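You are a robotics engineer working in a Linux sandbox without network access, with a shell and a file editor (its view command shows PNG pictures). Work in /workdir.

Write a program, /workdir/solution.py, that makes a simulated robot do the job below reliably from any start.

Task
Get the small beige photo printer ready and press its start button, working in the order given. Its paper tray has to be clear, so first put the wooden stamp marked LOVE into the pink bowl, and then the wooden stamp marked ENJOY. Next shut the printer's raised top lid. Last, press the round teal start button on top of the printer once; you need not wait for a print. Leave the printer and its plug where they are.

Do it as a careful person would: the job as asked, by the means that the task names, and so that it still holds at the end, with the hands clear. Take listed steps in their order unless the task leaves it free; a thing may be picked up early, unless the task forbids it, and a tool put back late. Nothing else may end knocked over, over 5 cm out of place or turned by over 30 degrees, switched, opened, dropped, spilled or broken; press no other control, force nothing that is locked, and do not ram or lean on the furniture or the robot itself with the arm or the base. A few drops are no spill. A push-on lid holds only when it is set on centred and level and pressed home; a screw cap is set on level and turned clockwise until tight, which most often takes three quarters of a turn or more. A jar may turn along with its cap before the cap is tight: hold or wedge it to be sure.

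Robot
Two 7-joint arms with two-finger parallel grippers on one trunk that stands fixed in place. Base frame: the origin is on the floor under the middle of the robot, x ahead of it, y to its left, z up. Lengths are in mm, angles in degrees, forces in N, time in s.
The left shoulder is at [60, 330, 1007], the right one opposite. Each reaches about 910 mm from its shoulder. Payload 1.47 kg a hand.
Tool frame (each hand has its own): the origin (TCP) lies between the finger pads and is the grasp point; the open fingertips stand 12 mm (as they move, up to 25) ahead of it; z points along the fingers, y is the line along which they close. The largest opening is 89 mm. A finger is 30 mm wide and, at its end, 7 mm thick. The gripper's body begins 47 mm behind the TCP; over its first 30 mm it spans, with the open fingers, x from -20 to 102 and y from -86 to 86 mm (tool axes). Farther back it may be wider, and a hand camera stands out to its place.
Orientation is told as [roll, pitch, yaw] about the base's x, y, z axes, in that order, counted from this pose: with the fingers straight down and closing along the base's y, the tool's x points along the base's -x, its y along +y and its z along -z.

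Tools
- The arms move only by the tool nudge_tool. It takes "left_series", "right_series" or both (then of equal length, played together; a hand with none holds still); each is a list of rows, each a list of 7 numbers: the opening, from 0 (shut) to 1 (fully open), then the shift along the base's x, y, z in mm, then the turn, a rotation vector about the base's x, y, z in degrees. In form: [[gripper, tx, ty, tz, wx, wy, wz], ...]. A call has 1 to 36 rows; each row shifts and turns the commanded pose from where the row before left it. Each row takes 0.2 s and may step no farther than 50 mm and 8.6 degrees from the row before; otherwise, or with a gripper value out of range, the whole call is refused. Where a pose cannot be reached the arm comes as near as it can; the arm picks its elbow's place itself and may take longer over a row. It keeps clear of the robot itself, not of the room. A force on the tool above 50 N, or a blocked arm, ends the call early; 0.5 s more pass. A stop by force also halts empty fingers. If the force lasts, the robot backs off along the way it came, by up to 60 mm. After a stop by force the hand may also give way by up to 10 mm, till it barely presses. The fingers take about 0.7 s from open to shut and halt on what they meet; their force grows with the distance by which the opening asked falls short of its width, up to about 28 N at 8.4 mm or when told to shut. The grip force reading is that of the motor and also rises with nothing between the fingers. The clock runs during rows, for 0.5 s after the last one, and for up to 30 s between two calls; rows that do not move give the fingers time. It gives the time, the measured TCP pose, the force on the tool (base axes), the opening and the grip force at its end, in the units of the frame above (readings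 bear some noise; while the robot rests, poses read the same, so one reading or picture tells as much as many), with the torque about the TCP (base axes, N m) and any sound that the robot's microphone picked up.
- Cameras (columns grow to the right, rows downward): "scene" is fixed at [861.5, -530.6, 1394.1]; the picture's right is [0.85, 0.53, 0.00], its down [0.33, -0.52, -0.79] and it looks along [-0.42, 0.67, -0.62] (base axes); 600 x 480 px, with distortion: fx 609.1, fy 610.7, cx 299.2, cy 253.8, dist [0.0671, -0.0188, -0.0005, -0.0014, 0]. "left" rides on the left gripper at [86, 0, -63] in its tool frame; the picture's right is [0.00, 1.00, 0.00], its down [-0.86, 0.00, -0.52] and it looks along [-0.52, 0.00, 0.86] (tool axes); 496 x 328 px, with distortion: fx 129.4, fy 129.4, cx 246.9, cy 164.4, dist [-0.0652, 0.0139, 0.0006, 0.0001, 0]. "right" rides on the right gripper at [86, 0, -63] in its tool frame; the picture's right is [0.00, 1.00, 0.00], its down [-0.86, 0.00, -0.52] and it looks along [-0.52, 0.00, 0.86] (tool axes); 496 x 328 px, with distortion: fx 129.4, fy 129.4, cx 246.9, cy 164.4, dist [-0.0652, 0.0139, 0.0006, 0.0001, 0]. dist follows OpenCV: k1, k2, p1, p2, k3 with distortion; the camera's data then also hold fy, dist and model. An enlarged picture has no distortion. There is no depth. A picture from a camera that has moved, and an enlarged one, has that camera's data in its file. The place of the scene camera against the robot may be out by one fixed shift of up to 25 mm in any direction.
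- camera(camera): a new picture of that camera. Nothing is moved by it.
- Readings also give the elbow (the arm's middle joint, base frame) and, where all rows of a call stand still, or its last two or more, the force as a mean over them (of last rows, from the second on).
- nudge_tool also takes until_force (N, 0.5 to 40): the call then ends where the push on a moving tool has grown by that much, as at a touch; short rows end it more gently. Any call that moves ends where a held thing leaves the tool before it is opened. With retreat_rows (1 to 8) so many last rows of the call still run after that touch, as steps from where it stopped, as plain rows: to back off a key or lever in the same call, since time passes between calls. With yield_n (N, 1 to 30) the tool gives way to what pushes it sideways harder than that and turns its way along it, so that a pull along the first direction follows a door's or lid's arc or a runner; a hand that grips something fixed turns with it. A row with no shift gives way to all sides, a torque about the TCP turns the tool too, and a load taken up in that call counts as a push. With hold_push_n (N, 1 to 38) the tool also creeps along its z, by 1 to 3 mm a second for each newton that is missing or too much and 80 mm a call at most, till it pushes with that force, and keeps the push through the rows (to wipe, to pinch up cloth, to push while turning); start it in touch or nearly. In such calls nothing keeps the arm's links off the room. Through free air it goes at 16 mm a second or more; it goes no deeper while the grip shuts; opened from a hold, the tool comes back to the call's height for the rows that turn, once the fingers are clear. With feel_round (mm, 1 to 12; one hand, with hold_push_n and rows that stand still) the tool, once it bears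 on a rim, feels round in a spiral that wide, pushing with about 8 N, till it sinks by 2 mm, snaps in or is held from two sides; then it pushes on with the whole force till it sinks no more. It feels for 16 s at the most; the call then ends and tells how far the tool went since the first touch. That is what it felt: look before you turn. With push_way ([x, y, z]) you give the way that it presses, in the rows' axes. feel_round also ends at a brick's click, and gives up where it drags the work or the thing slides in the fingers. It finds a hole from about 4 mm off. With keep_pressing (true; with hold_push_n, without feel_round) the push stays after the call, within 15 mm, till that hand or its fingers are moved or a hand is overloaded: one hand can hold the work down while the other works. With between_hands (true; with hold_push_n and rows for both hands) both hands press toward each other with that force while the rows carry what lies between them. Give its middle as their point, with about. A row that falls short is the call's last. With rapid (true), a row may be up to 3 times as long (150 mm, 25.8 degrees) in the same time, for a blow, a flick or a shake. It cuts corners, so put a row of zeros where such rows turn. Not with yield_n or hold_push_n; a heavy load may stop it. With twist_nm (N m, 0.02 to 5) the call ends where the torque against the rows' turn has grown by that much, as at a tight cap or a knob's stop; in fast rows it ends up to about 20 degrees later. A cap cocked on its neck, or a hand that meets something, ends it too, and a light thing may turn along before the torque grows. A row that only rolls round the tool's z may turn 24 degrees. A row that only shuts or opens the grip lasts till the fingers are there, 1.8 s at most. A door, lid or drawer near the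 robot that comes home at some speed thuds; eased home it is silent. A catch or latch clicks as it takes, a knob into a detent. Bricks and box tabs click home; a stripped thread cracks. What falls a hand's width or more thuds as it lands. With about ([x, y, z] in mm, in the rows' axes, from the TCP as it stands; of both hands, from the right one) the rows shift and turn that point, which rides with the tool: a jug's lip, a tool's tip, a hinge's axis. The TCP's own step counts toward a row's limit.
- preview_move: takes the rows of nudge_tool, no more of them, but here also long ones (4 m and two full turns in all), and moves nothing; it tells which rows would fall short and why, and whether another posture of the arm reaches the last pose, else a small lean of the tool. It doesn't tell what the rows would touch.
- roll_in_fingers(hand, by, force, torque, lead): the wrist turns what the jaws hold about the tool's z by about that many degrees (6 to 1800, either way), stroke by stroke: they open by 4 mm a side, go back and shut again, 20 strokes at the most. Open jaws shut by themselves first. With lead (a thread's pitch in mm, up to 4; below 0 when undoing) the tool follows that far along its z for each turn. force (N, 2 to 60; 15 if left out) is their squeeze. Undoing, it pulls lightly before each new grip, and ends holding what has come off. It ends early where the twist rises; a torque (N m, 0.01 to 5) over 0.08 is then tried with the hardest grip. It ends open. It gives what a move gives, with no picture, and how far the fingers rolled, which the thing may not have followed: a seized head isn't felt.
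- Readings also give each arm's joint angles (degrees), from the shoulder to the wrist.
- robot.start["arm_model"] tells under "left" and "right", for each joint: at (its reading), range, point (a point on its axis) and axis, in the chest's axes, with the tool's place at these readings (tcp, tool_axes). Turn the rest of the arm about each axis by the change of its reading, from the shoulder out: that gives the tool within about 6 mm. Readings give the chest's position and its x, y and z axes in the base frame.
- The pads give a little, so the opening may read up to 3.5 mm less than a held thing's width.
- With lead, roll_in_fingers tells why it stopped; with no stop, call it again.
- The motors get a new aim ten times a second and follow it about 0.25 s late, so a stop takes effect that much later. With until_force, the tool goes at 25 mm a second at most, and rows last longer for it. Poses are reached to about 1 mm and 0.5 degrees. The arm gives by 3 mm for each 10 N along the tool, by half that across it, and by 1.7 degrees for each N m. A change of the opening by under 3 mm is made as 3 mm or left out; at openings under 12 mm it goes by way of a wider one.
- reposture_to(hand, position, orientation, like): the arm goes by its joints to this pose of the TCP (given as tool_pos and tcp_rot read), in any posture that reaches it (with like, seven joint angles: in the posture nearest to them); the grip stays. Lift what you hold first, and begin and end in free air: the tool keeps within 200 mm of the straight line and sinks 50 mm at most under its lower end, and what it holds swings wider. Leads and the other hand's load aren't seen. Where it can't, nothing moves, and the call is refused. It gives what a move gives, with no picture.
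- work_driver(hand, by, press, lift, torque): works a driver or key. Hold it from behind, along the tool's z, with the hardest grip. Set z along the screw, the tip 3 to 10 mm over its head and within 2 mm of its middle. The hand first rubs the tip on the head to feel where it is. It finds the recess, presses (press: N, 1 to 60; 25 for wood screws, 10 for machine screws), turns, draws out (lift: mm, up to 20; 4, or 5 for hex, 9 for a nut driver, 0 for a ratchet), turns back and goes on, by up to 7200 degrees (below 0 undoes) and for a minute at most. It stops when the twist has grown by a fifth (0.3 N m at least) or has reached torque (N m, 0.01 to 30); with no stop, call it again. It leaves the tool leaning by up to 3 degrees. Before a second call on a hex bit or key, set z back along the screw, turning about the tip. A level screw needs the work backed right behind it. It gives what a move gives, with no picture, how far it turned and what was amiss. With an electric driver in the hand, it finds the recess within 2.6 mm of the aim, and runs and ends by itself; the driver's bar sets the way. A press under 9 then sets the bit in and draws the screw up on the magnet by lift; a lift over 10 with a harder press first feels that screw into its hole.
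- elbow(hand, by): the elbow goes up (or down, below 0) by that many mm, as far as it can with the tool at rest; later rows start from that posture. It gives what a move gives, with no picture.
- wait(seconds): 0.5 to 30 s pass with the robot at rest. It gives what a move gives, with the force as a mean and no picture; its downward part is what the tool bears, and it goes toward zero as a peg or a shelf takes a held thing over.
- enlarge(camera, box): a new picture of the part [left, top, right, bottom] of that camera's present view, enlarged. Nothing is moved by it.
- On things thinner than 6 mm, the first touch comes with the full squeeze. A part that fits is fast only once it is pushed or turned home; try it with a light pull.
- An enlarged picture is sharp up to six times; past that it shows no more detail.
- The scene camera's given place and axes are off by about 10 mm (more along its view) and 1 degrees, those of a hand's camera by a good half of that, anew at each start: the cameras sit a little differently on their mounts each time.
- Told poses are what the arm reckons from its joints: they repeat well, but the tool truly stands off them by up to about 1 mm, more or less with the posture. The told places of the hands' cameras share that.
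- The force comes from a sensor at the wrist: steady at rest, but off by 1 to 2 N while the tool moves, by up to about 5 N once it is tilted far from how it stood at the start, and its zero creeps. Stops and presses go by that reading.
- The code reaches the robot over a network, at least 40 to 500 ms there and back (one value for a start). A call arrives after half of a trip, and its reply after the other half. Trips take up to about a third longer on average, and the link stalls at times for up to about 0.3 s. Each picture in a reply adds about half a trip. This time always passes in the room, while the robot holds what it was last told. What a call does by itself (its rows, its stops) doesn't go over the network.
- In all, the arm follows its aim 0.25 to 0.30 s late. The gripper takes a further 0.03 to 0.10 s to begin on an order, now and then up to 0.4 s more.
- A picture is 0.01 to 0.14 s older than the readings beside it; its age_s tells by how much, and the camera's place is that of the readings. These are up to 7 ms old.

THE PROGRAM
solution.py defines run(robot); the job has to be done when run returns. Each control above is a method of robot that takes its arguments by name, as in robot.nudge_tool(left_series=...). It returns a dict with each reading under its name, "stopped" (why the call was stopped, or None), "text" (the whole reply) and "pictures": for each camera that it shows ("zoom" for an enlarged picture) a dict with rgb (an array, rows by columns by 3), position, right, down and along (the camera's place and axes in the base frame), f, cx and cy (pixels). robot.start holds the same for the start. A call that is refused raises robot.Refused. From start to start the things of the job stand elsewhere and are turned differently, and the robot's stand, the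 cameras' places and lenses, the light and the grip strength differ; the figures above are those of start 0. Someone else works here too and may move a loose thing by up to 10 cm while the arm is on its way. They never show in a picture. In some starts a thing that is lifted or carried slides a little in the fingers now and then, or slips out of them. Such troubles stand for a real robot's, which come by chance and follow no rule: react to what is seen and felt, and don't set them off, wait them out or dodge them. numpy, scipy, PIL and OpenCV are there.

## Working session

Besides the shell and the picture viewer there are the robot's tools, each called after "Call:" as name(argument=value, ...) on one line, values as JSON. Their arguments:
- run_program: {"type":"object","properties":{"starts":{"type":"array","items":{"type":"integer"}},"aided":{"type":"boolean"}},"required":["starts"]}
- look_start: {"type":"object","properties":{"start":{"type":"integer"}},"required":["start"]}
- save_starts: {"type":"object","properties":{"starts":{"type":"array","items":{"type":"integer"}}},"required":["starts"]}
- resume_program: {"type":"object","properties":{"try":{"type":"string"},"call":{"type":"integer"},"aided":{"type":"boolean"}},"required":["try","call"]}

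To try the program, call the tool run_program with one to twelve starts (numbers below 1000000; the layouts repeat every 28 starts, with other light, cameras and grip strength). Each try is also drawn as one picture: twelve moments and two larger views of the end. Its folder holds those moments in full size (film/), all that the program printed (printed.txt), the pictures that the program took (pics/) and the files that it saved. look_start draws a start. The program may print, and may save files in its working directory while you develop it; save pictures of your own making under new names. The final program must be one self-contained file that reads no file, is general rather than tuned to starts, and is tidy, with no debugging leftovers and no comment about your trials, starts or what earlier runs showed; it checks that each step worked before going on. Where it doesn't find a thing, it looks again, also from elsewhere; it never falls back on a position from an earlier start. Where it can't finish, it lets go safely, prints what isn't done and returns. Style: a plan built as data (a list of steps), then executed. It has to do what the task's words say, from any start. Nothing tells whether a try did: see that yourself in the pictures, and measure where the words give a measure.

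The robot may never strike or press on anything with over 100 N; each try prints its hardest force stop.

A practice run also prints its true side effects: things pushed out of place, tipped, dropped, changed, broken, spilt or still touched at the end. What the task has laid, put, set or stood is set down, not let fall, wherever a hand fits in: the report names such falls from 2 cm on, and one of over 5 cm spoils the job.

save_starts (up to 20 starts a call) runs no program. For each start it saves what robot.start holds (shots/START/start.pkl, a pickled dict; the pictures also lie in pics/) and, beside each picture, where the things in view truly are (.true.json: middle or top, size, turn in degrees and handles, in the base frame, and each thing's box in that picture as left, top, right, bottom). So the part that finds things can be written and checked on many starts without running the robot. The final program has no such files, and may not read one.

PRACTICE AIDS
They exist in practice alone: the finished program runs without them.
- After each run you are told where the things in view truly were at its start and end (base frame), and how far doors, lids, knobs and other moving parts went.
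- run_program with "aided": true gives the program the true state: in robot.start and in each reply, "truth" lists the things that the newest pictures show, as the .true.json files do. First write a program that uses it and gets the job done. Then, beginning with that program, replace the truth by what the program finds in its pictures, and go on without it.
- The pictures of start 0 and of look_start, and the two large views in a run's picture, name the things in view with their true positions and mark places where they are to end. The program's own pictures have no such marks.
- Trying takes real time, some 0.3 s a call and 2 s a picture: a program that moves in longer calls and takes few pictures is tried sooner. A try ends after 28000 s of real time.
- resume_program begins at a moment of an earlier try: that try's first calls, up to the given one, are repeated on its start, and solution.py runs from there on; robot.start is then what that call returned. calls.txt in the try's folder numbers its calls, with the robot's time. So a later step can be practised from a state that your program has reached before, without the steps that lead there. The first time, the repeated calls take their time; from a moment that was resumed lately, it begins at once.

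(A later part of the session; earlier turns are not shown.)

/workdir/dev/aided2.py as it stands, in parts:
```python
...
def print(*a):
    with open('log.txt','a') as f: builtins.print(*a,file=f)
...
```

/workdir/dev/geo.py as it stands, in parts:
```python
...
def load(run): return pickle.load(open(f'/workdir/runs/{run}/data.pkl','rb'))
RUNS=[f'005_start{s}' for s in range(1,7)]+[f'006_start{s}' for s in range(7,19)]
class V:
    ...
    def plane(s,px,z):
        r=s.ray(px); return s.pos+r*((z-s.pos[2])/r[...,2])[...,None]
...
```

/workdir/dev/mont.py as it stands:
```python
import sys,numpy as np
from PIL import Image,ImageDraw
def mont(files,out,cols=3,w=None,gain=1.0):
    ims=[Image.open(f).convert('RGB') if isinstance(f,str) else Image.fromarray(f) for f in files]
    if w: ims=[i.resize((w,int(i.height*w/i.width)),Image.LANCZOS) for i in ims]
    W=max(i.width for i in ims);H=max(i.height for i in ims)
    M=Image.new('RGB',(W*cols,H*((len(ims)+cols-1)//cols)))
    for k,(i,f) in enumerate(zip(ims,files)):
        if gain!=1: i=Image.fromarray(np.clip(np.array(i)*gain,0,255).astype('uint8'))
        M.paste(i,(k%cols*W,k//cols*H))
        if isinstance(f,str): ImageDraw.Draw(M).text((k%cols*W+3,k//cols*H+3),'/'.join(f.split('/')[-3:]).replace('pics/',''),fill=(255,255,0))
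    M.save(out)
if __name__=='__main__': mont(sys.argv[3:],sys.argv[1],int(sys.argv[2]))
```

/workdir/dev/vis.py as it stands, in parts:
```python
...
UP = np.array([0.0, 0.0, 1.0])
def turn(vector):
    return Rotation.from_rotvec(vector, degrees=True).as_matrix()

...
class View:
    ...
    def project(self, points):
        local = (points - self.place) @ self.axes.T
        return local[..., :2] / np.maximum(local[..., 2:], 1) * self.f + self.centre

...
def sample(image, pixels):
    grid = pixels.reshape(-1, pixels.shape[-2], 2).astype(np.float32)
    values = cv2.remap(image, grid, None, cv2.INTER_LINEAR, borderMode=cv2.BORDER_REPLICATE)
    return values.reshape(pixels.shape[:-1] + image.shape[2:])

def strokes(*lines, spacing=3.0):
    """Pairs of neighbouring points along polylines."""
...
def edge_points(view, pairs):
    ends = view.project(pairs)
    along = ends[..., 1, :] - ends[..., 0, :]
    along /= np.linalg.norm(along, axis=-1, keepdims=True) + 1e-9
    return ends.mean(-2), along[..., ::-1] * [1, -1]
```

View /tmp/m.png

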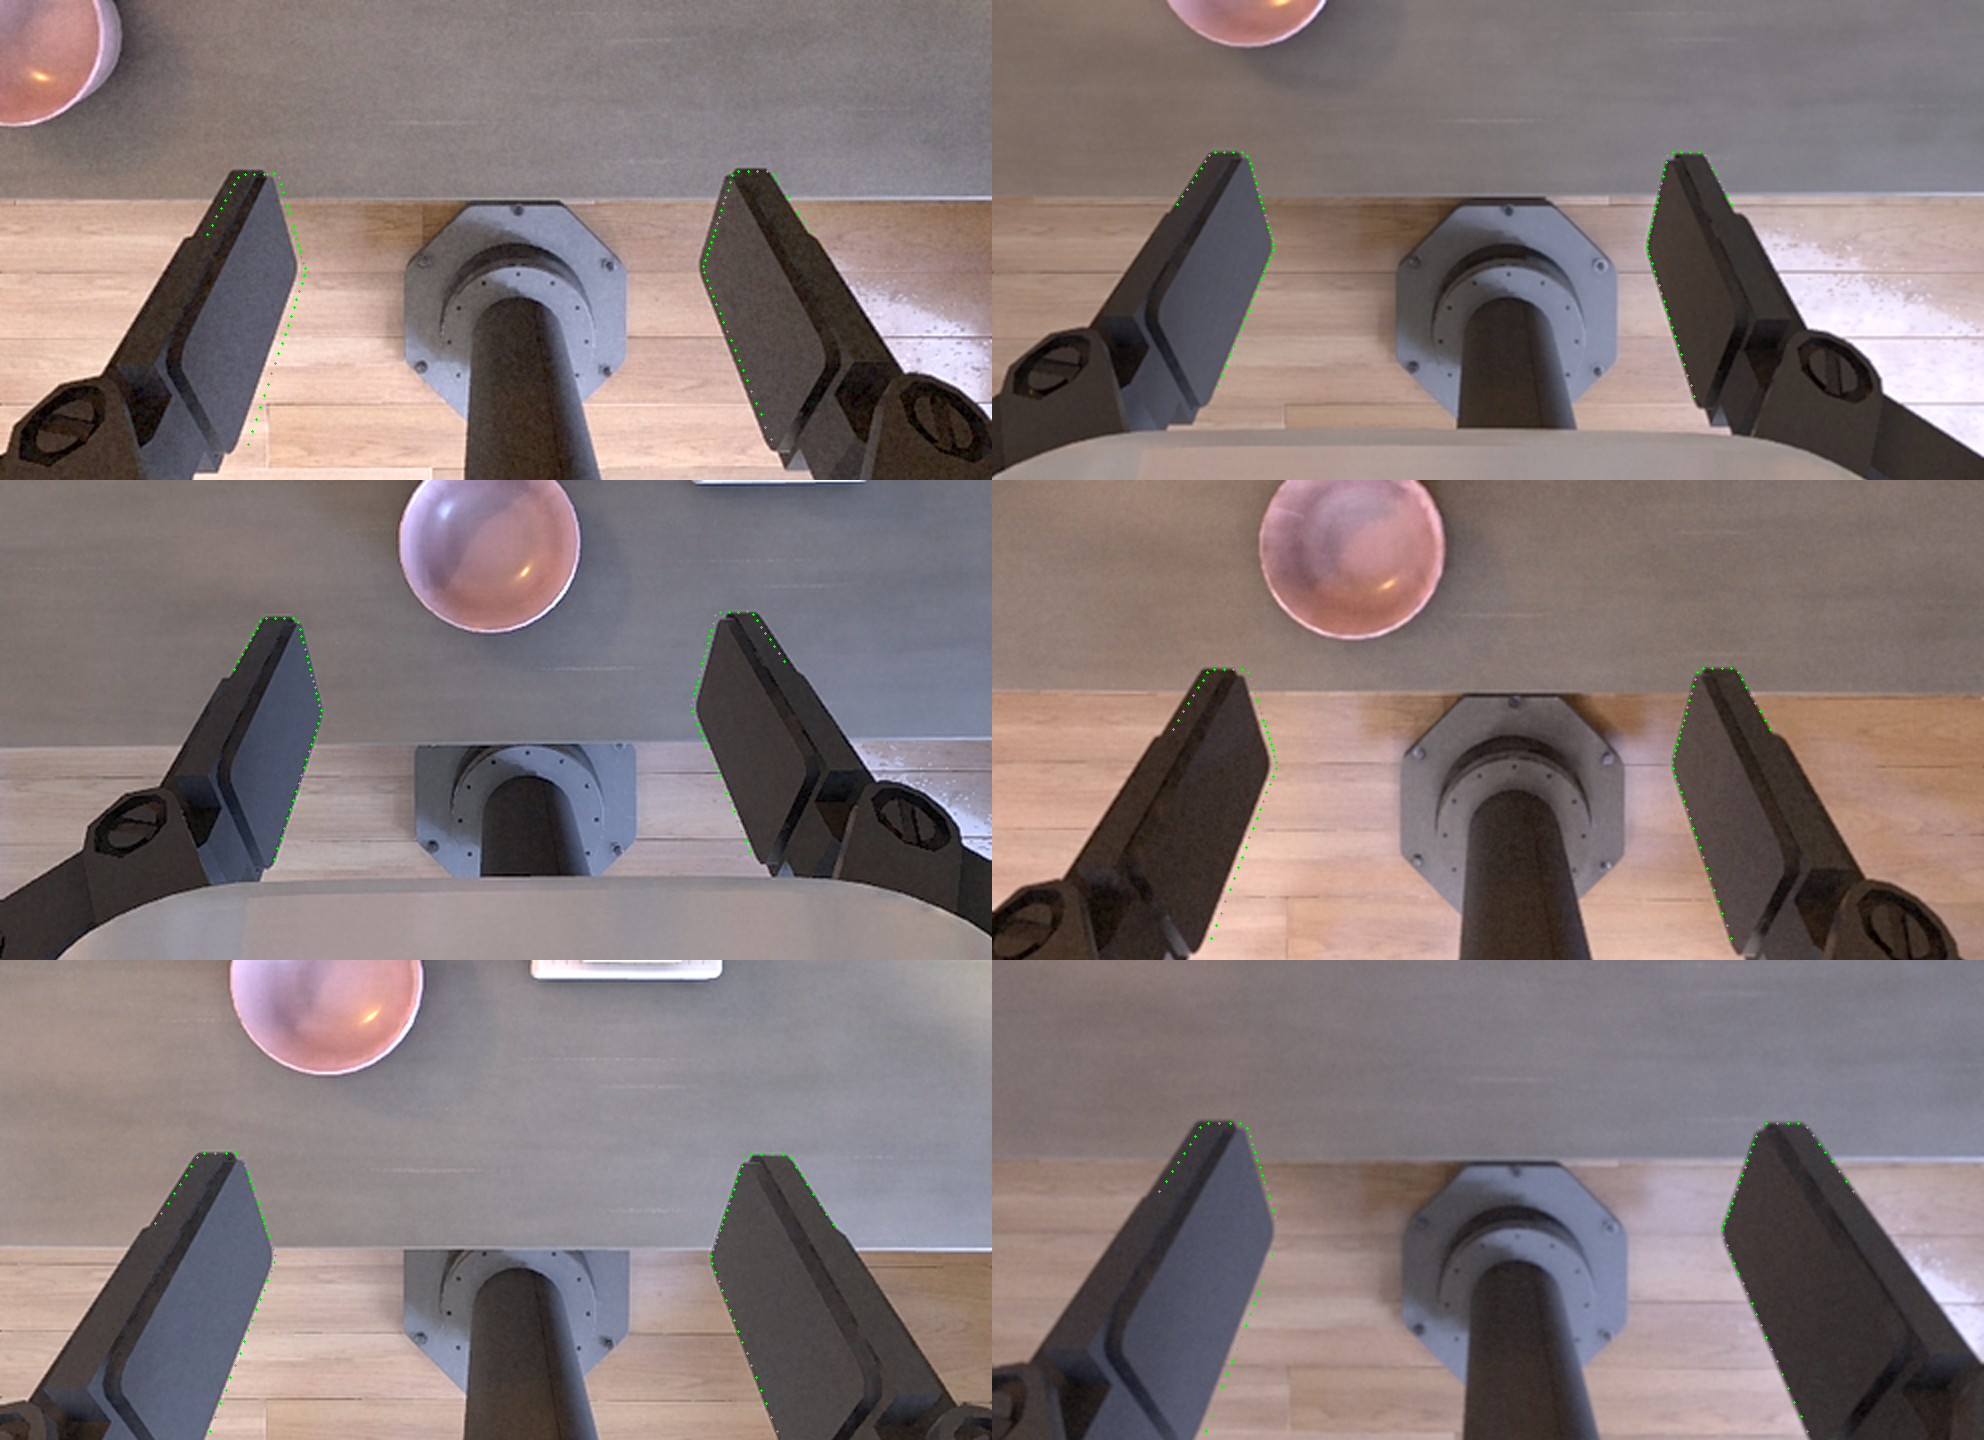

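```bash
cd /workdir/dev; cat >> vis.py <<'E'

def fit_edges(image, edges, guess, spread, reaches, signed=False, step=0.08):
    """Moves a model's edges onto the picture's. Gives its parameters and the share of edges that are met.

    edges(parameters) gives pixels and normals; if signed, the image has to rise along the normals."""
    values = guess = np.asarray(guess, float)
    for reach in reaches:
        pixels, normals = edges(values)
        offsets = np.arange(-reach, reach + 0.1, 0.25)
        line = pixels[:, None] + offsets[:, None] * normals[:, None]
        rise = sample(image, line + normals[:, None]) - sample(image, line - normals[:, None])
        rise = rise if signed else np.linalg.norm(rise, axis=-1)
        best = (rise * (1 - 0.4 * (offsets / reach) ** 2)).argmax(1)
        rows = np.arange(len(best))
        inside = ((pixels > 2) & (pixels < np.array(image.shape[1::-1]) - 3)).all(1)
        used = inside & (rise[rows, best] > step)

        def gaps(trial):
            return ((edges(trial)[0] - line[rows, best]) * normals).sum(1)[used]

        values = least_squares(lambda trial: np.append(gaps(trial), 2 * (trial - guess) / spread),
                               values, loss="cauchy", f_scale=reach / 3).x
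    return values, (np.abs(gaps(values)) < 1.5).sum() / len(best)

FINGER = np.array([(-14.3, 44.35, -24), (-14.3, 44.35, 11.2), (15, 44.35, 11.2), (15, 51.8, 11.2), (15, 51.8, -4.5)])

def mount_error(picture, place, axes):
    outline = strokes(FINGER, FINGER[::-1] * [1, -1, 1], spacing=1.5) @ axes.T + place
    view = View(picture)
    light = view.log.mean(2)
    shifts = np.mgrid[-18:19:1.5, -18:19:1.5, -33:34:3].reshape(3, -1).T
    pixels, normals = edge_points(view, outline[::2] - (shifts @ view.axes)[:, None, None])
    contrast = np.clip(sample(light, pixels + 4 * normals) - sample(light, pixels - 4 * normals), -0.3, 0.3)
    guess = np.append(shifts[contrast.mean(1).argmax()], np.zeros(3))
    return fit_edges(light, lambda error: edge_points(View(picture, error), outline),
                     guess, [20, 20, 20, 0.5, 0.5, 0.5], (5, 3, 2), signed=True)
E
python - <<'E'
import sys,time; sys.path.insert(0,'/workdir/dev')
from geo import *
import vis
np.set_printoptions(suppress=True,linewidth=200)
cal=pickle.load(open('/workdir/dev/cal.pkl','rb'))
for r in RUNS:
    D=load(r)
    for tag,k in (('cal1',0),('surveyz',0),('look',0),('cal1',1),('printer',0)):
        ds=[x for x in D if x['tag']==tag]
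        if len(ds)<=k: continue
        d=ds[k]; t=time.time()
        e,q=vis.mount_error(d['pic'],d['pos'],d['rot'])
        s=''
        if d['side']=='left':
            P=d['pos']+d['rot']@[0,0,40.]
            a=vis.View(d['pic'],e); b=vis.View(d['pic'],np.array(cal[r])[:6])
            s=((P-a.place)@a.axes.T-(P-b.place)@b.axes.T).round(1)
        print(r,tag,d['side'],e.round(1),round(q,2),s,round(time.time()-t,2))
E
```

```text
005_start1 surveyz left [ 5.5 -2.3  4.5 -0.   0.1 -0.7] 0.58 [0.5 1.1 0.5] 0.37
005_start1 look left [ 5.3 -2.2  4.   0.   0.1 -0.8] 0.78 [0.5 1.  1. ] 0.3
005_start1 printer right [ 0.5  5.9 -0.5 -0.1 -0.  -0.4] 0.91  0.32
005_start2 surveyz left [-1.8  1.7  9.  -0.  -0.  -0.3] 0.6 [-0.5 -0.6 -0.7] 0.32
005_start2 look left [-1.4  1.4  8.  -0.  -0.  -0.2] 0.78 [-0.9 -0.2  0.3] 0.3
005_start2 printer right [ 1.5  0.8  3.3 -0.  -0.1 -0.5] 0.83  0.29
005_start3 surveyz left [ 3.6  1.3  1.3 -0.   0.  -0.3] 0.66 [0.2 0.3 0. ] 0.37
005_start3 look left [ 4.   1.   1.5  0.  -0.  -0.3] 0.84 [-0.1  0.6 -0.2] 0.35
005_start3 printer right [ -2.1  -4.7 -13.2   0.    0.   -0. ] 0.87  0.29
005_start4 surveyz left [-4.   8.9  7.5  0.   0.  -0.1] 0.68 [ 0.2 -0.2 -1.8] 0.3
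005_start4 look left [-4.5  8.1  5.6  0.1  0.  -0.1] 0.85 [0.6 0.7 0.1] 0.32
005_start4 printer right [ 5.5 -3.1  8.2 -0.  -1.2 -0. ] 0.75  0.32
005_start5 surveyz left [-2.4  0.4 -4.5 -0.  -0.  -0.4] 0.68 [-0.3  0.6 -0.2] 0.33
005_start5 look left [-2.5  0.5 -5.6  0.1 -0.  -0.4] 0.75 [-0.2  0.7  0.9] 0.33
005_start5 printer right [ 1.9 -1.1  6.5 -0.  -0.8  0. ] 0.72  0.35
005_start6 surveyz left [-6.5 -4.8 -4.6  0.  -0.  -0.1] 0.61 [-1.   0.1 -1. ] 0.34
005_start6 look left [-6.7 -4.4 -5.9  0.  -0.   0.1] 0.8 [-0.7 -0.4  0.2] 0.29
005_start6 printer right [ 0.6  5.1 -2.6 -0.  -0.1  0.6] 0.91  0.3
006_start7 cal1 left [-1.9  1.9 -4.7 -0.   0.1  0.1] 0.97 [-1.4 -0.3 -0.4] 0.32
006_start7 surveyz left [-1.5  2.1 -4.7 -0.   0.  -0. ] 0.68 [-1.6 -0.4 -0.5] 0.32
006_start7 look left [-2.   1.7 -4.2 -0.1  0.1  0. ] 0.87 [-1.2 -0.2 -1. ] 0.36
006_start7 cal1 right [ 6.2  0.3  0.4 -0.   0.4  0. ] 0.97  0.32
006_start7 printer right [ 7.   0.6  0.6 -0.   0.1  0.1] 0.84  0.33
006_start8 cal1 left [  5.    4.  -16.9   0.   -0.   -0.2] 0.97 [-0.1  0.3 -0.3] 0.32
006_start8 surveyz left [  5.4   4.2 -16.6   0.   -0.   -0.1] 0.75 [-0.4  0.1 -0.7] 0.35
006_start8 look left [  5.    4.  -17.    0.   -0.   -0.2] 0.95 [-0.1  0.2 -0.3] 0.33
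006_start8 cal1 right [-0.5  1.1 -8.4  0.6  0.1  0.4] 0.97  0.47
006_start8 printer right [ 0.1  0.2 -8.1  0.1  0.   0.3] 0.88  0.33
006_start9 cal1 left [ -4.8   9.3 -14.4  -0.1   0.    0.4] 0.97 [ 0.8  0.1 -0.6] 0.32
006_start9 surveyz left [ -4.8   9.6 -14.2  -0.    0.    0.3] 0.8 [ 0.7  0.1 -0.7] 0.35
006_start9 look left [ -3.6   8.8 -15.3  -0.1   0.    0.4] 0.97 [-0.5  0.6  0.3] 0.32
006_start9 cal1 right [ -8.4  -1.9 -11.3  -0.    0.1   0.3] 0.93  0.35
006_start9 printer right [ -8.6  -2.  -11.3  -0.    0.1   0.2] 0.84  0.35
006_start10 cal1 left [ 3.3 -1.7 -4.   0.1 -0.  -0. ] 0.97 [-0.8 -0.3 -1.5] 0.36
006_start10 surveyz left [ 3.3 -2.1 -3.9  0.   0.   0. ] 0.65 [-0.9 -0.2 -1.5] 0.36
006_start10 look left [ 2.9 -1.9 -3.1 -0.  -0.1 -0.1] 0.84 [-0.3 -0.4 -2.3] 0.31
006_start10 cal1 right [ 2.3  1.2 10.6 -1.   0.1  0.5] 0.97  0.36
006_start10 printer right [ 2.4  2.7 10.3 -0.1  0.   0.4] 0.79  0.34
006_start11 cal1 left [-0.  -1.2  5.4 -0.3  0.  -0.2] 0.97 [-0.2 -0.1 -0.2] 0.37
006_start11 surveyz left [-0.  -0.6  5.3 -0.   0.  -0.3] 0.59 [-0.2 -0.1 -0.2] 0.33
006_start11 look left [ 0.8 -0.9  4.6 -0.   0.  -0.3] 0.78 [-1.   0.3  0.5] 0.34
006_start11 cal1 right [-2.2 -0.1  9.7 -0.   0.7  0.2] 0.96  0.33
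006_start11 printer right [-1.7  0.   9.5 -0.   0.6  0.3] 0.77  0.41
006_start12 cal1 left [-2.8  6.3  8.4 -0.1 -0.1 -0.2] 0.97 [-0.5  0.1 -0.7] 0.33
006_start12 surveyz left [-2.6  6.2  8.5 -0.  -0.1 -0.3] 0.67 [-0.7  0.3 -0.8] 0.36
006_start12 look left [-2.4  5.9  7.6 -0.  -0.  -0.2] 0.84 [-0.9  0.6  0.1] 0.34
006_start12 cal1 right [ 3.2 -0.   0.4 -0.1 -0.1 -0.4] 0.9  0.36
006_start12 printer right [ 3.3  0.1 -0.1 -0.  -0.1 -0.4] 0.76  0.34
006_start13 cal1 left [  0.2   0.6 -12.    0.    0.   -0.6] 0.97 [-0.1 -0.5 -1.7] 0.32
006_start13 surveyz left [  0.5   0.7 -11.8  -0.    0.   -0.6] 0.71 [-0.4 -0.7 -1.9] 0.39
006_start13 look left [  0.3   0.2 -12.9   0.    0.   -0.6] 0.9 [-0.4 -0.1 -0.8] 0.35
006_start13 cal1 right [-1.5 -3.6 13.4  0.  -0.   0.1] 0.98  0.33
006_start13 printer right [-1.6 -3.6 13.5  0.  -0.   0.1] 0.71  0.34
006_start14 cal1 left [-8.4  2.  -6.   0.   0.  -1.7] 0.87 [ 0.3 -0.5 -0.2] 0.34
006_start14 surveyz left [-8.4  2.  -5.8  0.   0.1 -1.6] 0.6 [ 0.3 -0.6 -0.5] 0.33
006_start14 look left [-8.4  1.7 -5.9  0.   0.  -1.5] 0.89 [ 0.3 -0.2 -0.3] 0.34
006_start14 cal1 right [ 5.5 -0.7 -4.1  0.5  0.2 -0.4] 0.97  0.38
006_start14 printer right [ 5.9 -1.4 -3.6  0.   0.  -0.3] 0.84  0.34
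006_start15 cal1 left [-0.4 -3.  10.   0.  -0.2  0.1] 0.96 [-0.6  0.1  0.3] 0.37
006_start15 surveyz left [-0.7 -3.2  9.9  0.  -0.   0. ] 0.53 [-0.7  0.2  0.5] 0.33
006_start15 look left [-0.8 -3.   9.5  0.  -0.2  0. ] 0.74 [-0.4  0.   0.8] 0.33
006_start15 cal1 right [-2.3 -1.8 12.9 -0.   0.   0.2] 0.97  0.33
006_start15 printer right [-2.1 -1.5 12.7 -0.  -0.   0.1] 0.73  0.32
006_start16 cal1 left [ 5.2 -4.3 -7.2 -0.1  0.2 -0.1] 0.97 [ 0.3  0.3 -0.3] 0.36
006_start16 surveyz left [ 5.9 -4.  -7.3 -0.   0.1 -0. ] 0.61 [ 0.   0.2 -0.3] 0.33
006_start16 look left [ 6.7 -4.4 -7.  -0.1  0.  -0. ] 0.74 [-0.7  0.5 -0.5] 0.33
006_start16 cal1 right [-1.4 -0.2  8.  -0.1 -0.6 -0.4] 0.94  0.35
006_start16 printer right [-1.9 -0.1  8.1 -0.  -0.4 -0.5] 0.78  0.41
006_start17 cal1 left [-3.3 -8.4 -4.4  0.1  1.  -0.1] 0.97 [-0.4 -0.1 -0.7] 0.37
006_start17 surveyz left [-2.6 -8.7 -4.5  0.   0.7 -0. ] 0.53 [-0.5 -0.1 -0.6] 0.41
006_start17 look left [-3.5 -8.8 -4.5  0.   1.  -0.2] 0.77 [-0.4  0.1 -0.5] 0.37
006_start17 cal1 right [-3.3  6.7  4.3 -0.7  0.1  0.5] 0.97  0.35
006_start17 printer right [-3.3  7.2  4.2 -0.4  0.1  0.5] 0.88  0.42
006_start18 cal1 left [ 1.8 -0.1  3.9 -0.1  0.3  0.6] 0.97 [-0.3  0.9  0.8] 0.34
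006_start18 surveyz left [ 2.3  0.1  3.6 -0.   0.1  0.5] 0.61 [-0.4  0.9  1.1] 0.39
006_start18 look left [ 2.6  0.2  3.4 -0.   0.1  0.6] 0.75 [-0.7  0.8  1.3] 0.32
006_start18 cal1 right [ 1.2  3.   1.1 -0.  -0.6 -0.3] 0.97  0.35
006_start18 printer right [ 0.1  3.1  1.1 -0.  -0.1 -0.4] 0.83  0.31
```

```bash
cd /workdir/dev; cat >> vis.py <<'E'

STAMP = np.array([34.0, 58.0, 28.0])

def oval(x, half_width):
    angles = np.linspace(0, 2 * np.pi, 25)
    squarish = lambda v: np.sign(v) * np.abs(v) ** 0.75
    return list(zip(x + half_width * squarish(np.cos(angles)), 5.3 * squarish(np.sin(angles))))

def letter_e(left, right):
    return [(right, -5.2), (left, -5.2), (left, -0.3), (right - 1, -0.3), (left, -0.3), (left, 5.2), (right, 5.2)]

WORDS = {
    "LOVE": (2.3, [[(-17, -5.2), (-17, 5.2), (-12.2, 5.2)], oval(-5.5, 3.6),
                   [(1.9, -5.2), (5.4, 5.2), (8.9, -5.2)], letter_e(13.2, 17.8)]),
    "ENJOY": (1.8, [letter_e(-17.5, -13.6), [(-10.4, 5.2), (-10.4, -5.2), (-5.3, 5.2), (-5.3, -5.2)],
                    [(-0.2, -5.2), (-0.2, 3.8), (-1, 5.2), (-2.5, 5.2)], oval(6.5, 2.9),
                    [(12.3, -5.2), (15.3, 1.2), (15.3, 5.2), (15.3, 1.2), (18.3, -5.2)]]),
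}

def lettering(word, scale, blur):
    width, lines = WORDS[word]
    stretch = np.array([10, 10 * width / 1.4])
    canvas = np.ones((round(20 * stretch[1]), 440), np.float32)
    for line in lines:
        points = (np.array(line) + [22, 10]) * stretch - 0.5
        cv2.polylines(canvas, [np.round(points).astype(np.int32)], False, 0, round(10 * width))
    canvas = cv2.GaussianBlur(canvas, (0, 0), blur * stretch[0], sigmaY=blur * stretch[1])
    return cv2.resize(canvas, (round(44 * scale), round(20 * scale)), interpolation=cv2.INTER_AREA)
E
python - <<'E'
import sys,time; sys.path.insert(0,'/workdir/dev')
from geo import *
import vis
m=pickle.load(open('/workdir/dev/mean.pkl','rb')); print(type(m), m.keys() if isinstance(m,dict) else len(m))
ims=[]
for (k,v),w in zip(m.items(),('LOVE','ENJOY')):
    v=np.asarray(v); print(k,v.shape,v.min(),v.max())
    g=v if v.ndim==2 else v.mean(2)
    g=g[122:322,128:568]; g=(g-g.min())/(g.max()-g.min())
    t=vis.lettering(w,10,0.3)
    print(np.corrcoef(g.ravel(),t.ravel())[0,1])
    ims+=[(np.dstack([g]*3)*255).astype('uint8'),(np.dstack([t]*3)*255).clip(0,255).astype('uint8'),(np.dstack([g,t,t])*255).clip(0,255).astype('uint8')]
mont(ims,'/tmp/m.png',3)
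E
```

```text
<class 'dict'> dict_keys(['love stamp', 'enjoy stamp'])
love stamp (450, 700, 3) 11.277778 160.77777
0.9573812998195607
enjoy stamp (450, 700, 3) 11.846154 144.94872
0.9532599027684671
```

View /tmp/m.png

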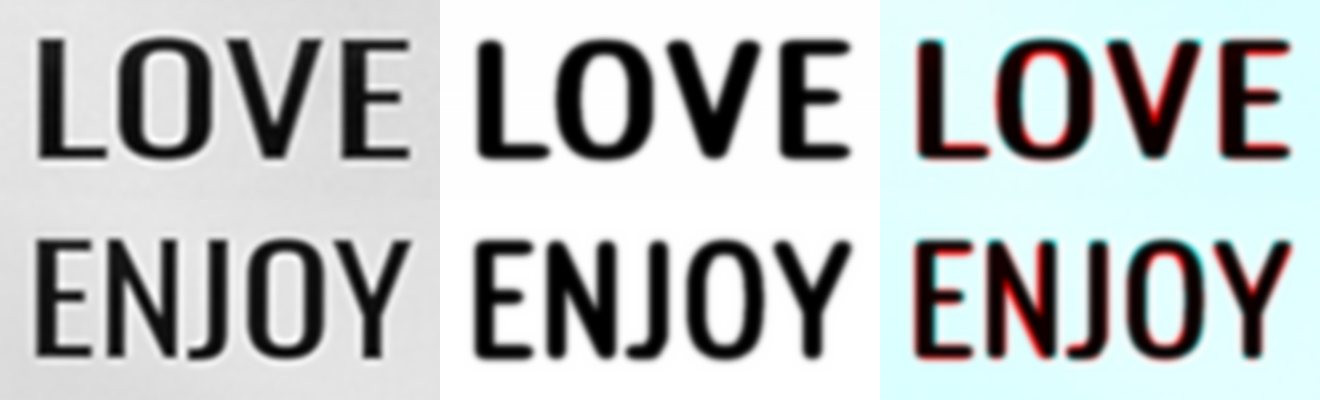

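```bash
cd /workdir/dev; python - <<'E'
s=open('vis.py').read()
s=s[:s.index('STAMP = ')]
s+='''STAMP = np.array([34.0, 58.0, 28.0])

def letter_o(x, half_width):
    corner = [(0.3, 5.4), (0.8, 4.7), (1, 3.2)]
    side = corner + [(a, -b) for a, b in corner[::-1]]
    return [(x + a * half_width, b) for a, b in side + [(-a, -b) for a, b in side] + side[:1]]

def letter_e(left, right):
    return [(right, -5.3), (left, -5.3), (left, -0.3), (right - 1, -0.3), (left, -0.3), (left, 5.3), (right, 5.3)]

WORDS = {
    "LOVE": (2.2, [[(-17, -5.4), (-17, 5.3), (-12.2, 5.3)], letter_o(-5.4, 3.6),
                   [(1.8, -5.4), (5.4, 5.4), (9, -5.4)], letter_e(13.2, 17.9)]),
    "ENJOY": (1.8, [letter_e(-17.6, -13.6), [(-10.5, 5.4), (-10.5, -5.4), (-5.1, 5.4), (-5.1, -5.4)],
                    [(-0.2, -5.4), (-0.2, 3.8), (-1, 5.3), (-2.5, 5.3)], letter_o(6.6, 2.9),
                    [(12.3, -5.4), (15.3, 1.2), (15.3, 5.4), (15.3, 1.2), (18.3, -5.4)]]),
}

def lettering(word, scale, blur):
    width, lines = WORDS[word]
    stretch = np.array([10, 10 * width / 1.2])
    canvas = np.ones((round(20 * stretch[1]), 440), np.float32)
    for line in lines:
        points = (np.array(line) + [22, 10]) * stretch - 0.5
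        cv2.polylines(canvas, [np.round(points).astype(np.int32)], False, 0, round(10 * width))
    canvas = cv2.GaussianBlur(canvas, (0, 0), blur * stretch[0], sigmaY=blur * stretch[1])
    return cv2.resize(canvas, (round(44 * scale), round(20 * scale)), interpolation=cv2.INTER_AREA)

class Pose:
    def __init__(self, place, axes):
        self.place, self.axes = np.asarray(place, float), axes
    def __call__(self, points):
        return np.asarray(points) @ self.axes.T + self.place
    def __matmul__(self, other):
        return Pose(self(other.place), self.axes @ other.axes)
    def inverse(self):
        return Pose(-self.place @ self.axes, self.axes.T)
    def changed(self, change):
        return Pose(self(change[:3]), self.axes @ turn(change[3:]))

def flatten(view, image, plane, size, scale):
    """The part of a plane round its origin as seen from straight above, x upward, at scale pixels a mm."""
    width, height = (round(s * scale) for s in size)
    right, down = -plane.axes[:, 1] / scale, -plane.axes[:, 0] / scale
    corner = plane.place - right * (width - 1) / 2 - down * (height - 1) / 2
    lens = np.array([[view.f, 0, view.centre[0]], [0, view.f, view.centre[1]], [0, 0, 1]])
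    mapping = lens @ view.axes @ np.column_stack([right, down, corner - view.place])
    return cv2.warpPerspective(image, mapping, (width, height), flags=cv2.INTER_LINEAR | cv2.WARP_INVERSE_MAP,
                               borderMode=cv2.BORDER_REPLICATE)

def unit(values):
    values = values.ravel().astype(float) - values.mean()
    return values / (np.linalg.norm(values) + 1e-9)

def read_word(view, word, guesses, radius, slack=3.0):
    """The pose of the stamp whose top bears the word, searched round the guessed poses, and the match."""
    grey = cv2.cvtColor(view.picture["rgb"], cv2.COLOR_RGB2GRAY).astype(np.float32)
    top = Pose(UP * STAMP[2] / 2, np.eye(3))
    pattern, smooth, best = lettering(word, 1, 0.7), cv2.GaussianBlur(grey, (0, 0), 0.8), (-1, None)
    for guess in guesses:
        plan = flatten(view, smooth, guess @ top, (44 + 2 * radius, 20 + 2 * radius), 1)
        plan += np.indices(plan.shape).sum(0) % 2 * 3
        _, match, _, (column, row) = cv2.minMaxLoc(cv2.matchTemplate(plan, pattern, cv2.TM_CCOEFF_NORMED))
        if match > best[0]:
            best = match, guess.changed([radius - row, radius - column, 0, 0, 0, 0])
    face = best[1] @ top
    pixel = np.linalg.norm(face.place - view.place) / view.f
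    spread = np.array([30, 30, 30, slack, slack, 30])
    change = np.zeros(6)
    for blur in (1.0, 0.3):
        pattern = unit(lettering(word, 2, np.hypot(blur, 0.6 * pixel)))
        smooth = cv2.GaussianBlur(grey, (0, 0), blur / pixel)

        def misfit(trial):
            return unit(sample(smooth, view.project(face.changed(trial)(LABEL)))) - pattern

        steps = np.diag([0.2, 0.2, 0.6, 2, 2, 0.5])
        for _ in range(6):
            slope = np.array([(misfit(change + s) - misfit(change - s)) / (2 * s.sum()) for s in steps]).T
            change -= np.linalg.solve(slope.T @ slope + np.diag((0.03 / spread) ** 2),
                                      slope.T @ misfit(change) + change * (0.03 / spread) ** 2)
    return face.changed(change) @ top.inverse(), 1 - misfit(change) @ misfit(change) / 2, best[0]

LABEL = np.dstack([*np.meshgrid(np.arange(9.75, -10, -0.5), np.arange(21.75, -22, -0.5), indexing="ij"), np.zeros((40, 88))])
'''
open('vis.py','w').write(s)
E
cat > tw.py <<'E'
import sys,time; sys.path.insert(0,'/workdir/dev')
from geo import *
import vis
from vis import *
np.set_printoptions(suppress=True,linewidth=200)
res={}
for r in RUNS:
    D=load(r)
    d=([x for x in D if x['tag']=='cal1'] or [x for x in D if x['tag']=='look'])[0]
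    e,q=mount_error(d['pic'],d['pos'],d['rot'])
    for tag in ('surveyz','look','hover','held','over'):
        for k,d in enumerate([x for x in D if x['tag']==tag]):
            v=View(d['pic'],e)
            for w in (('LOVE','ENJOY') if tag=='surveyz' else (('LOVE','ENJOY')[k],)):
                T=d['truth'][w.lower()+' stamp']; c=np.array(T['centre']); t=time.time()
                if tag=='surveyz': g=[Pose([600,0,799],turn(UP*a)) for a in range(3,360,6)]; rad=250
                elif tag in('look','hover'): g=[Pose([c[0]+20,c[1]-10,797],turn(UP*a)) for a in range(3,360,6)]; rad=100
                else:
                    g=[Pose(d['pos'],d['rot'])@inhand]; rad=12
                p,m,m0=read_word(v,w,g,rad)
                if tag=='hover': 
                    h=[x for x in D if x['tag']=='held'][k]; inhand=Pose([0,0,22],h['rot'].T@turn(UP*np.degrees(np.arctan2(p.axes[1,0],p.axes[0,0]))))
                tilt=np.degrees(np.arccos(p.axes[2,2])); yaw=np.degrees(np.arctan2(-p.axes[0,1],p.axes[1,1]))
                res.setdefault((tag,w),[]).append([*(p.place-c),tilt-T['tilt'],(yaw-T['yaw']+90+90)%180-90,m,m0,time.time()-t])
for k,v in res.items():
    v=np.array(v); print(k,'\n mean',v.mean(0).round(2),'\n sd  ',v.std(0).round(2),'\n min ',v.min(0).round(2),'\n max ',v.max(0).round(2))
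E
python tw.py
```

```text
('surveyz', 'LOVE') 
 mean [ 1.82 -0.42 -1.21  1.3  -0.06  0.96  0.88  0.36] 
 sd   [1.16 1.67 2.91 1.23 0.29 0.02 0.03 0.02] 
 min  [ -0.23  -5.81 -11.18   0.3   -0.71   0.93   0.82   0.31] 
 max  [3.9  2.15 3.62 5.36 0.48 0.99 0.92 0.4 ]
('surveyz', 'ENJOY') 
 mean [ 2.5  -0.87 -2.36  1.55  0.04  0.96  0.86  0.35] 
 sd   [1.92 2.05 3.42 1.16 0.66 0.02 0.03 0.03] 
 min  [ -1.37  -5.52 -10.86   0.36  -1.19   0.91   0.8    0.28] 
 max  [6.04 3.77 5.53 4.06 1.54 0.99 0.91 0.4 ]
('look', 'LOVE') 
 mean [ 0.75 -0.7   0.47  3.71  0.28  0.97  0.92  0.1 ] 
 sd   [0.67 0.83 0.83 0.8  0.17 0.01 0.02 0.01] 
 min  [-0.55 -2.06 -1.45  2.18 -0.02  0.96  0.88  0.08] 
 max  [1.86 1.09 1.76 5.84 0.55 0.99 0.94 0.11]
('look', 'ENJOY') 
 mean [ 0.75 -0.42 -1.72  2.11  0.25  0.97  0.92  0.09] 
 sd   [0.77 0.77 0.73 0.52 0.16 0.01 0.01 0.01] 
 min  [-0.53 -1.31 -2.76  1.16  0.01  0.95  0.9   0.08] 
 max  [ 2.03  1.17 -0.14  3.5   0.55  0.99  0.94  0.1 ]
('hover', 'LOVE') 
 mean [ 0.36 -0.69  0.12  3.12  0.57  0.98  0.89  0.1 ] 
 sd   [0.54 0.52 0.64 0.4  0.15 0.   0.02 0.01] 
 min  [-0.49 -1.66 -0.74  2.32  0.33  0.98  0.84  0.08] 
 max  [1.44 0.15 1.51 4.18 0.85 0.99 0.92 0.11]
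('hover', 'ENJOY') 
 mean [ 0.25 -0.43 -1.22  1.96  0.48  0.98  0.88  0.1 ] 
 sd   [0.51 0.62 0.67 0.22 0.2  0.01 0.02 0.01] 
 min  [-0.67 -1.76 -2.63  1.49  0.23  0.96  0.84  0.08] 
 max  [ 1.02  0.75 -0.08  2.29  1.18  0.98  0.91  0.11]
('held', 'LOVE') 
 mean [ 0.37 -0.41 -0.03  1.98  0.73  0.93  0.81  0.03] 
 sd   [0.58 0.63 0.51 0.54 0.18 0.02 0.03 0.  ] 
 min  [-0.7  -1.53 -0.8   0.95  0.39  0.88  0.77  0.03] 
 max  [1.44 0.68 1.12 3.28 1.01 0.96 0.87 0.04]
('held', 'ENJOY') 
 mean [-0.11 -0.37 -1.06  2.03  0.61  0.9   0.78  0.03] 
 sd   [0.54 0.57 0.61 0.42 0.23 0.02 0.03 0.  ] 
 min  [-0.95 -1.65 -1.9   1.15  0.21  0.85  0.73  0.03] 
 max  [0.87 0.38 0.25 3.03 1.12 0.94 0.83 0.04]
('over', 'LOVE') 
 mean [ 0.08 -0.29 -0.26 -0.63  1.41  0.86  0.73  0.03] 
 sd   [0.78 0.71 0.41 0.98 0.67 0.08 0.08 0.  ] 
 min  [-1.64 -1.65 -1.02 -2.24  0.35  0.64  0.57  0.03] 
 max  [1.47 0.59 0.72 1.48 2.52 0.96 0.85 0.04]
('over', 'ENJOY') 
 mean [-0.21 -0.04 -1.32 -3.13  1.14  0.83  0.71  0.03] 
 sd   [0.91 0.56 0.71 3.98 0.62 0.08 0.07 0.  ] 
 min  [ -1.96  -1.31  -2.83 -18.56  -0.34   0.61   0.58   0.03] 
 max  [ 2.17  0.85  0.06 -0.19  2.11  0.94  0.84  0.03]
```

```bash
cd /workdir/dev; python - <<'E'
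import sys; sys.path.insert(0,'/workdir/dev')
from geo import *
ims=[]
for r in RUNS:
    D=load(r); ims.append([x for x in D if x['tag']=='over'][1]['pic']['rgb'])
mont(ims,'/tmp/m.png',4,w=400)
E
```

```text
(no output)
```

View /tmp/m.png

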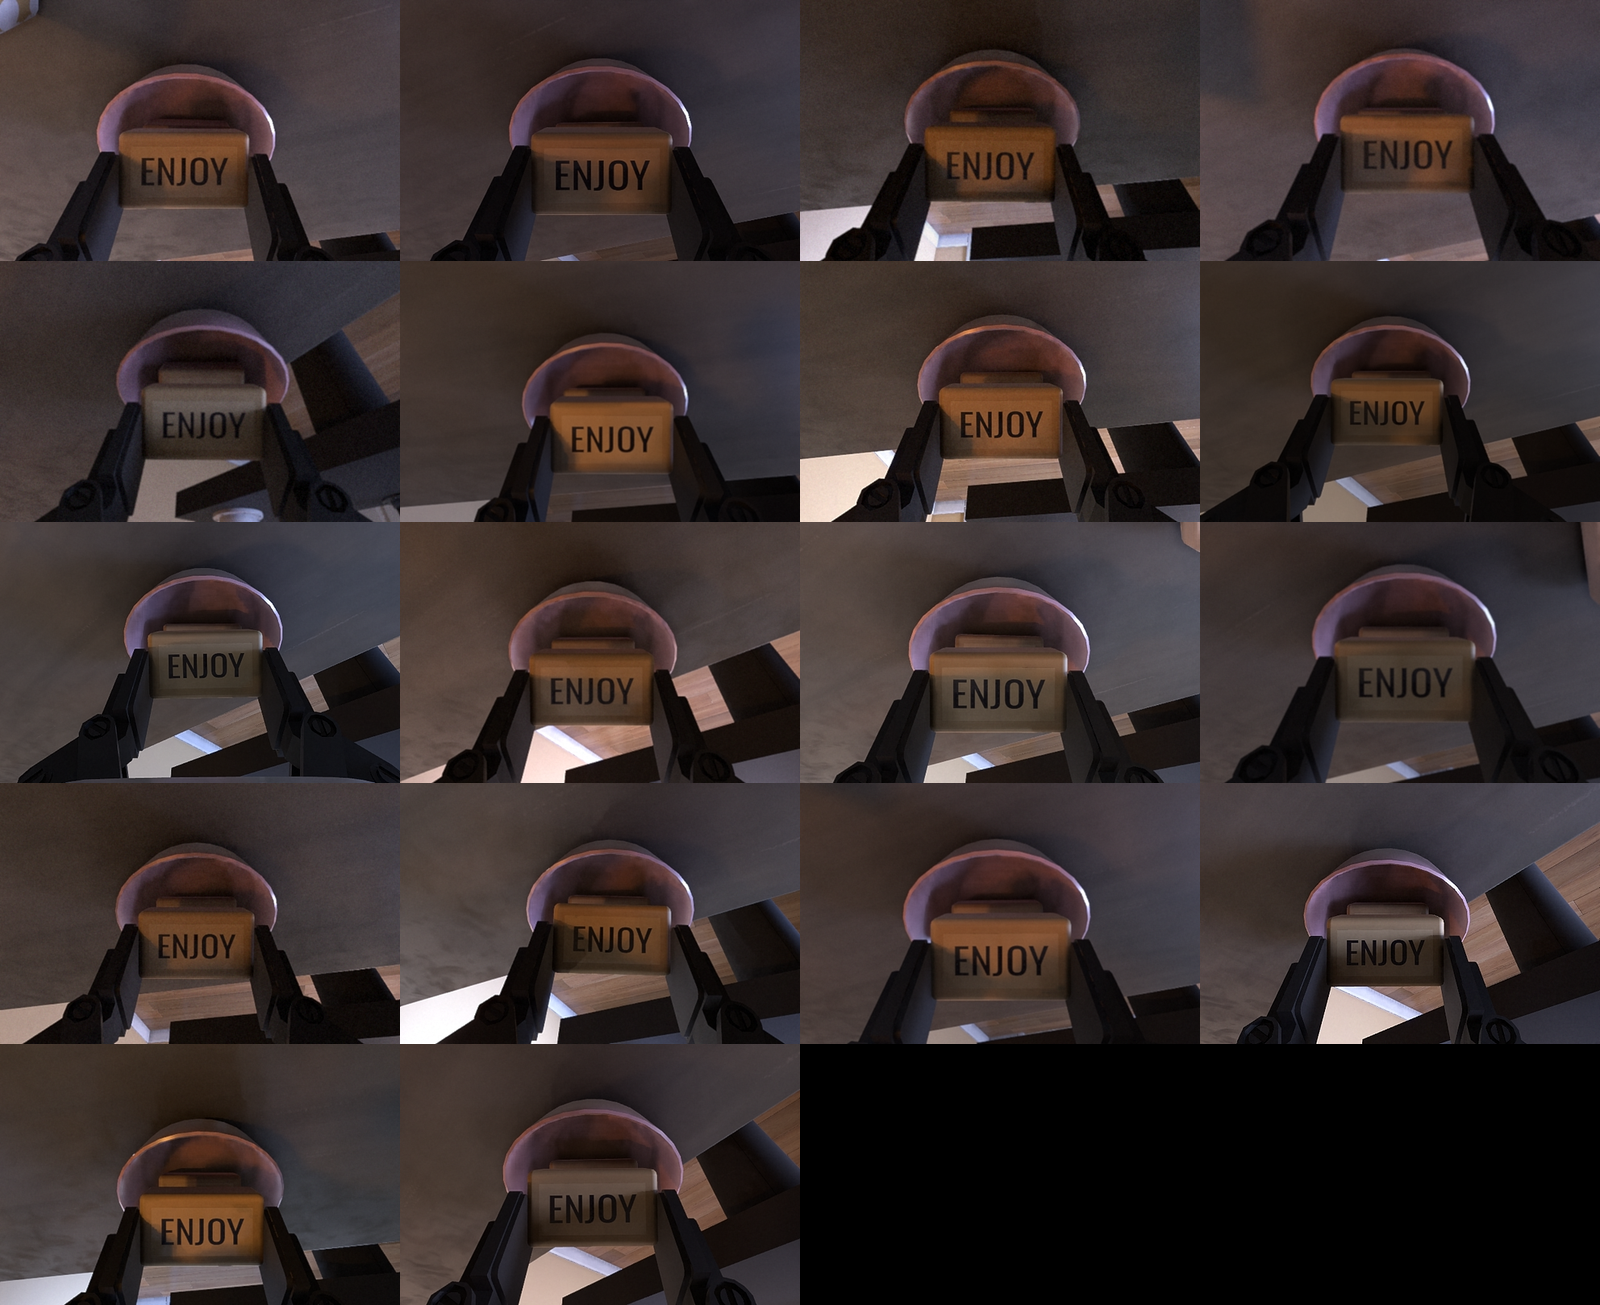

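```bash
cd /workdir/dev; python - <<'E'
s=open('vis.py').read()
s=s[:s.index('def read_word')]
s+='''LABEL = np.dstack([*np.mgrid[9.75:-10:-0.5, 21.75:-22:-0.5], np.full((40, 88), STAMP[2] / 2)])

def read_word(view, word, guesses, radius, slack=0.3):
    """The pose of the stamp whose top bears the word, searched round the guessed poses, and the match."""
    top = Pose(UP * STAMP[2] / 2, np.eye(3))
    pixel = abs(((guesses[0] @ top).place - view.place) @ view.axes[2]) / view.f
    grey = view.log.mean(2)
    paper = cv2.morphologyEx(grey, cv2.MORPH_CLOSE, np.ones((2 * round(3 / pixel) + 1,) * 2))
    ink = np.exp(grey - paper)
    pattern, best = lettering(word, 1, 0.7), (-1, None)
    smooth = cv2.GaussianBlur(ink, (0, 0), 0.5 / pixel)
    for guess in guesses:
        plan = flatten(view, smooth, guess @ top, (44 + 2 * radius, 20 + 2 * radius), 1)
        plan[::2, ::2] += 0.03
        _, match, _, (column, row) = cv2.minMaxLoc(cv2.matchTemplate(plan, pattern, cv2.TM_CCOEFF_NORMED))
        if match > best[0]:
            best = match, guess.changed([radius - row, radius - column, 0, 0, 0, 0])
    stiffness = (0.03 / np.array([30, 30, 30, slack, slack, 30])) ** 2
    steps, change = np.diag([0.2, 0.2, 0.6, 0.8, 0.8, 0.5]), np.zeros(6)
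    for blur in (1.0, 0.3):
        pattern = unit(lettering(word, 2, np.hypot(blur, 0.8 * pixel)))
        smooth = cv2.GaussianBlur(ink, (0, 0), blur / pixel)

        def misfit(trial):
            return unit(sample(smooth, view.project(best[1].changed(trial)(LABEL)))) - pattern

        for _ in range(6):
            slope = np.array([(misfit(change + s) - misfit(change - s)) / (2 * s.sum()) for s in steps])
            change -= np.linalg.solve(slope @ slope.T + np.diag(stiffness), slope @ misfit(change) + stiffness * change)
    return best[1].changed(change), 1 - misfit(change) @ misfit(change) / 2, best[0]
'''
open('vis.py','w').write(s)
E
sed -i 's/read_word(v,w,g,rad)/read_word(v,w,g,rad,3 if tag in("held","over") else .3)/' tw.py; python tw.py
```

```text
('surveyz', 'LOVE') 
 mean [ 1.6  -0.21 -0.85  0.08 -0.34  0.96  0.9   0.29] 
 sd   [1.   1.03 1.42 0.06 0.27 0.01 0.03 0.02] 
 min  [-0.1  -1.73 -3.91  0.01 -1.11  0.92  0.83  0.26] 
 max  [3.46 1.98 1.77 0.25 0.03 0.98 0.93 0.33]
('surveyz', 'ENJOY') 
 mean [ 1.48  0.12 -0.16  0.14 -0.14  0.88  0.82  0.29] 
 sd   [1.25 0.85 1.57 0.09 0.36 0.03 0.04 0.02] 
 min  [-0.43 -1.91 -2.63  0.02 -0.92  0.82  0.74  0.25] 
 max  [4.9  1.72 3.67 0.33 0.55 0.93 0.89 0.35]
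('look', 'LOVE') 
 mean [ 0.84  0.14 -0.17  0.04 -0.08  0.98  0.92  0.09] 
 sd   [0.64 0.79 0.82 0.01 0.15 0.   0.02 0.  ] 
 min  [-0.29 -0.88 -1.68  0.02 -0.34  0.97  0.88  0.08] 
 max  [1.87 1.85 1.39 0.07 0.24 0.99 0.94 0.1 ]
('look', 'ENJOY') 
 mean [ 0.74  0.05 -1.72  0.03  0.03  0.98  0.92  0.09] 
 sd   [0.69 0.77 0.71 0.01 0.16 0.   0.01 0.01] 
 min  [-0.49 -0.91 -2.92  0.01 -0.2   0.97  0.9   0.08] 
 max  [ 1.87  1.66 -0.35  0.04  0.3   0.98  0.95  0.1 ]
('hover', 'LOVE') 
 mean [ 0.54 -0.03 -0.16  0.08 -0.01  0.99  0.92  0.09] 
 sd   [0.47 0.54 0.63 0.01 0.11 0.   0.02 0.01] 
 min  [-0.12 -1.05 -1.16  0.06 -0.19  0.98  0.87  0.08] 
 max  [1.43 0.97 1.09 0.1  0.21 0.99 0.94 0.1 ]
('hover', 'ENJOY') 
 mean [ 0.31 -0.01 -1.31  0.07  0.12  0.99  0.91  0.09] 
 sd   [0.47 0.61 0.69 0.01 0.16 0.   0.02 0.  ] 
 min  [-0.53 -1.29 -2.86  0.05 -0.09  0.98  0.88  0.08] 
 max  [ 1.12  1.16 -0.15  0.08  0.67  0.99  0.94  0.09]
('held', 'LOVE') 
 mean [ 0.33 -0.45  0.13  2.25  0.72  0.99  0.9   0.04] 
 sd   [0.57 0.63 0.52 0.43 0.15 0.   0.03 0.  ] 
 min  [-0.77 -1.58 -0.72  1.38  0.51  0.98  0.84  0.03] 
 max  [1.43 0.68 1.26 3.21 1.01 0.99 0.96 0.04]
('held', 'ENJOY') 
 mean [-0.2  -0.25 -0.94  1.8   0.44  0.98  0.92  0.04] 
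 sd   [0.51 0.57 0.61 0.35 0.24 0.   0.02 0.  ] 
 min  [-0.99 -1.51 -1.79  1.34 -0.02  0.97  0.88  0.03] 
 max  [0.69 0.5  0.39 2.49 0.89 0.99 0.95 0.04]
('over', 'LOVE') 
 mean [ 0.31 -0.46  0.17  0.51  1.71  0.98  0.9   0.04] 
 sd   [0.64 0.61 0.37 0.48 0.49 0.   0.03 0.  ] 
 min  [-0.82 -1.59 -0.4  -0.49  0.88  0.97  0.85  0.03] 
 max  [1.38 0.69 1.19 1.51 2.68 0.99 0.96 0.04]
('over', 'ENJOY') 
 mean [-0.52  0.05 -0.67  0.36  1.33  0.98  0.88  0.04] 
 sd   [0.68 0.56 0.53 0.73 0.52 0.   0.03 0.  ] 
 min  [-2.1  -1.11 -1.48 -1.22  0.48  0.97  0.8   0.03] 
 max  [0.57 0.94 0.65 1.31 2.41 0.99 0.94 0.04]
```

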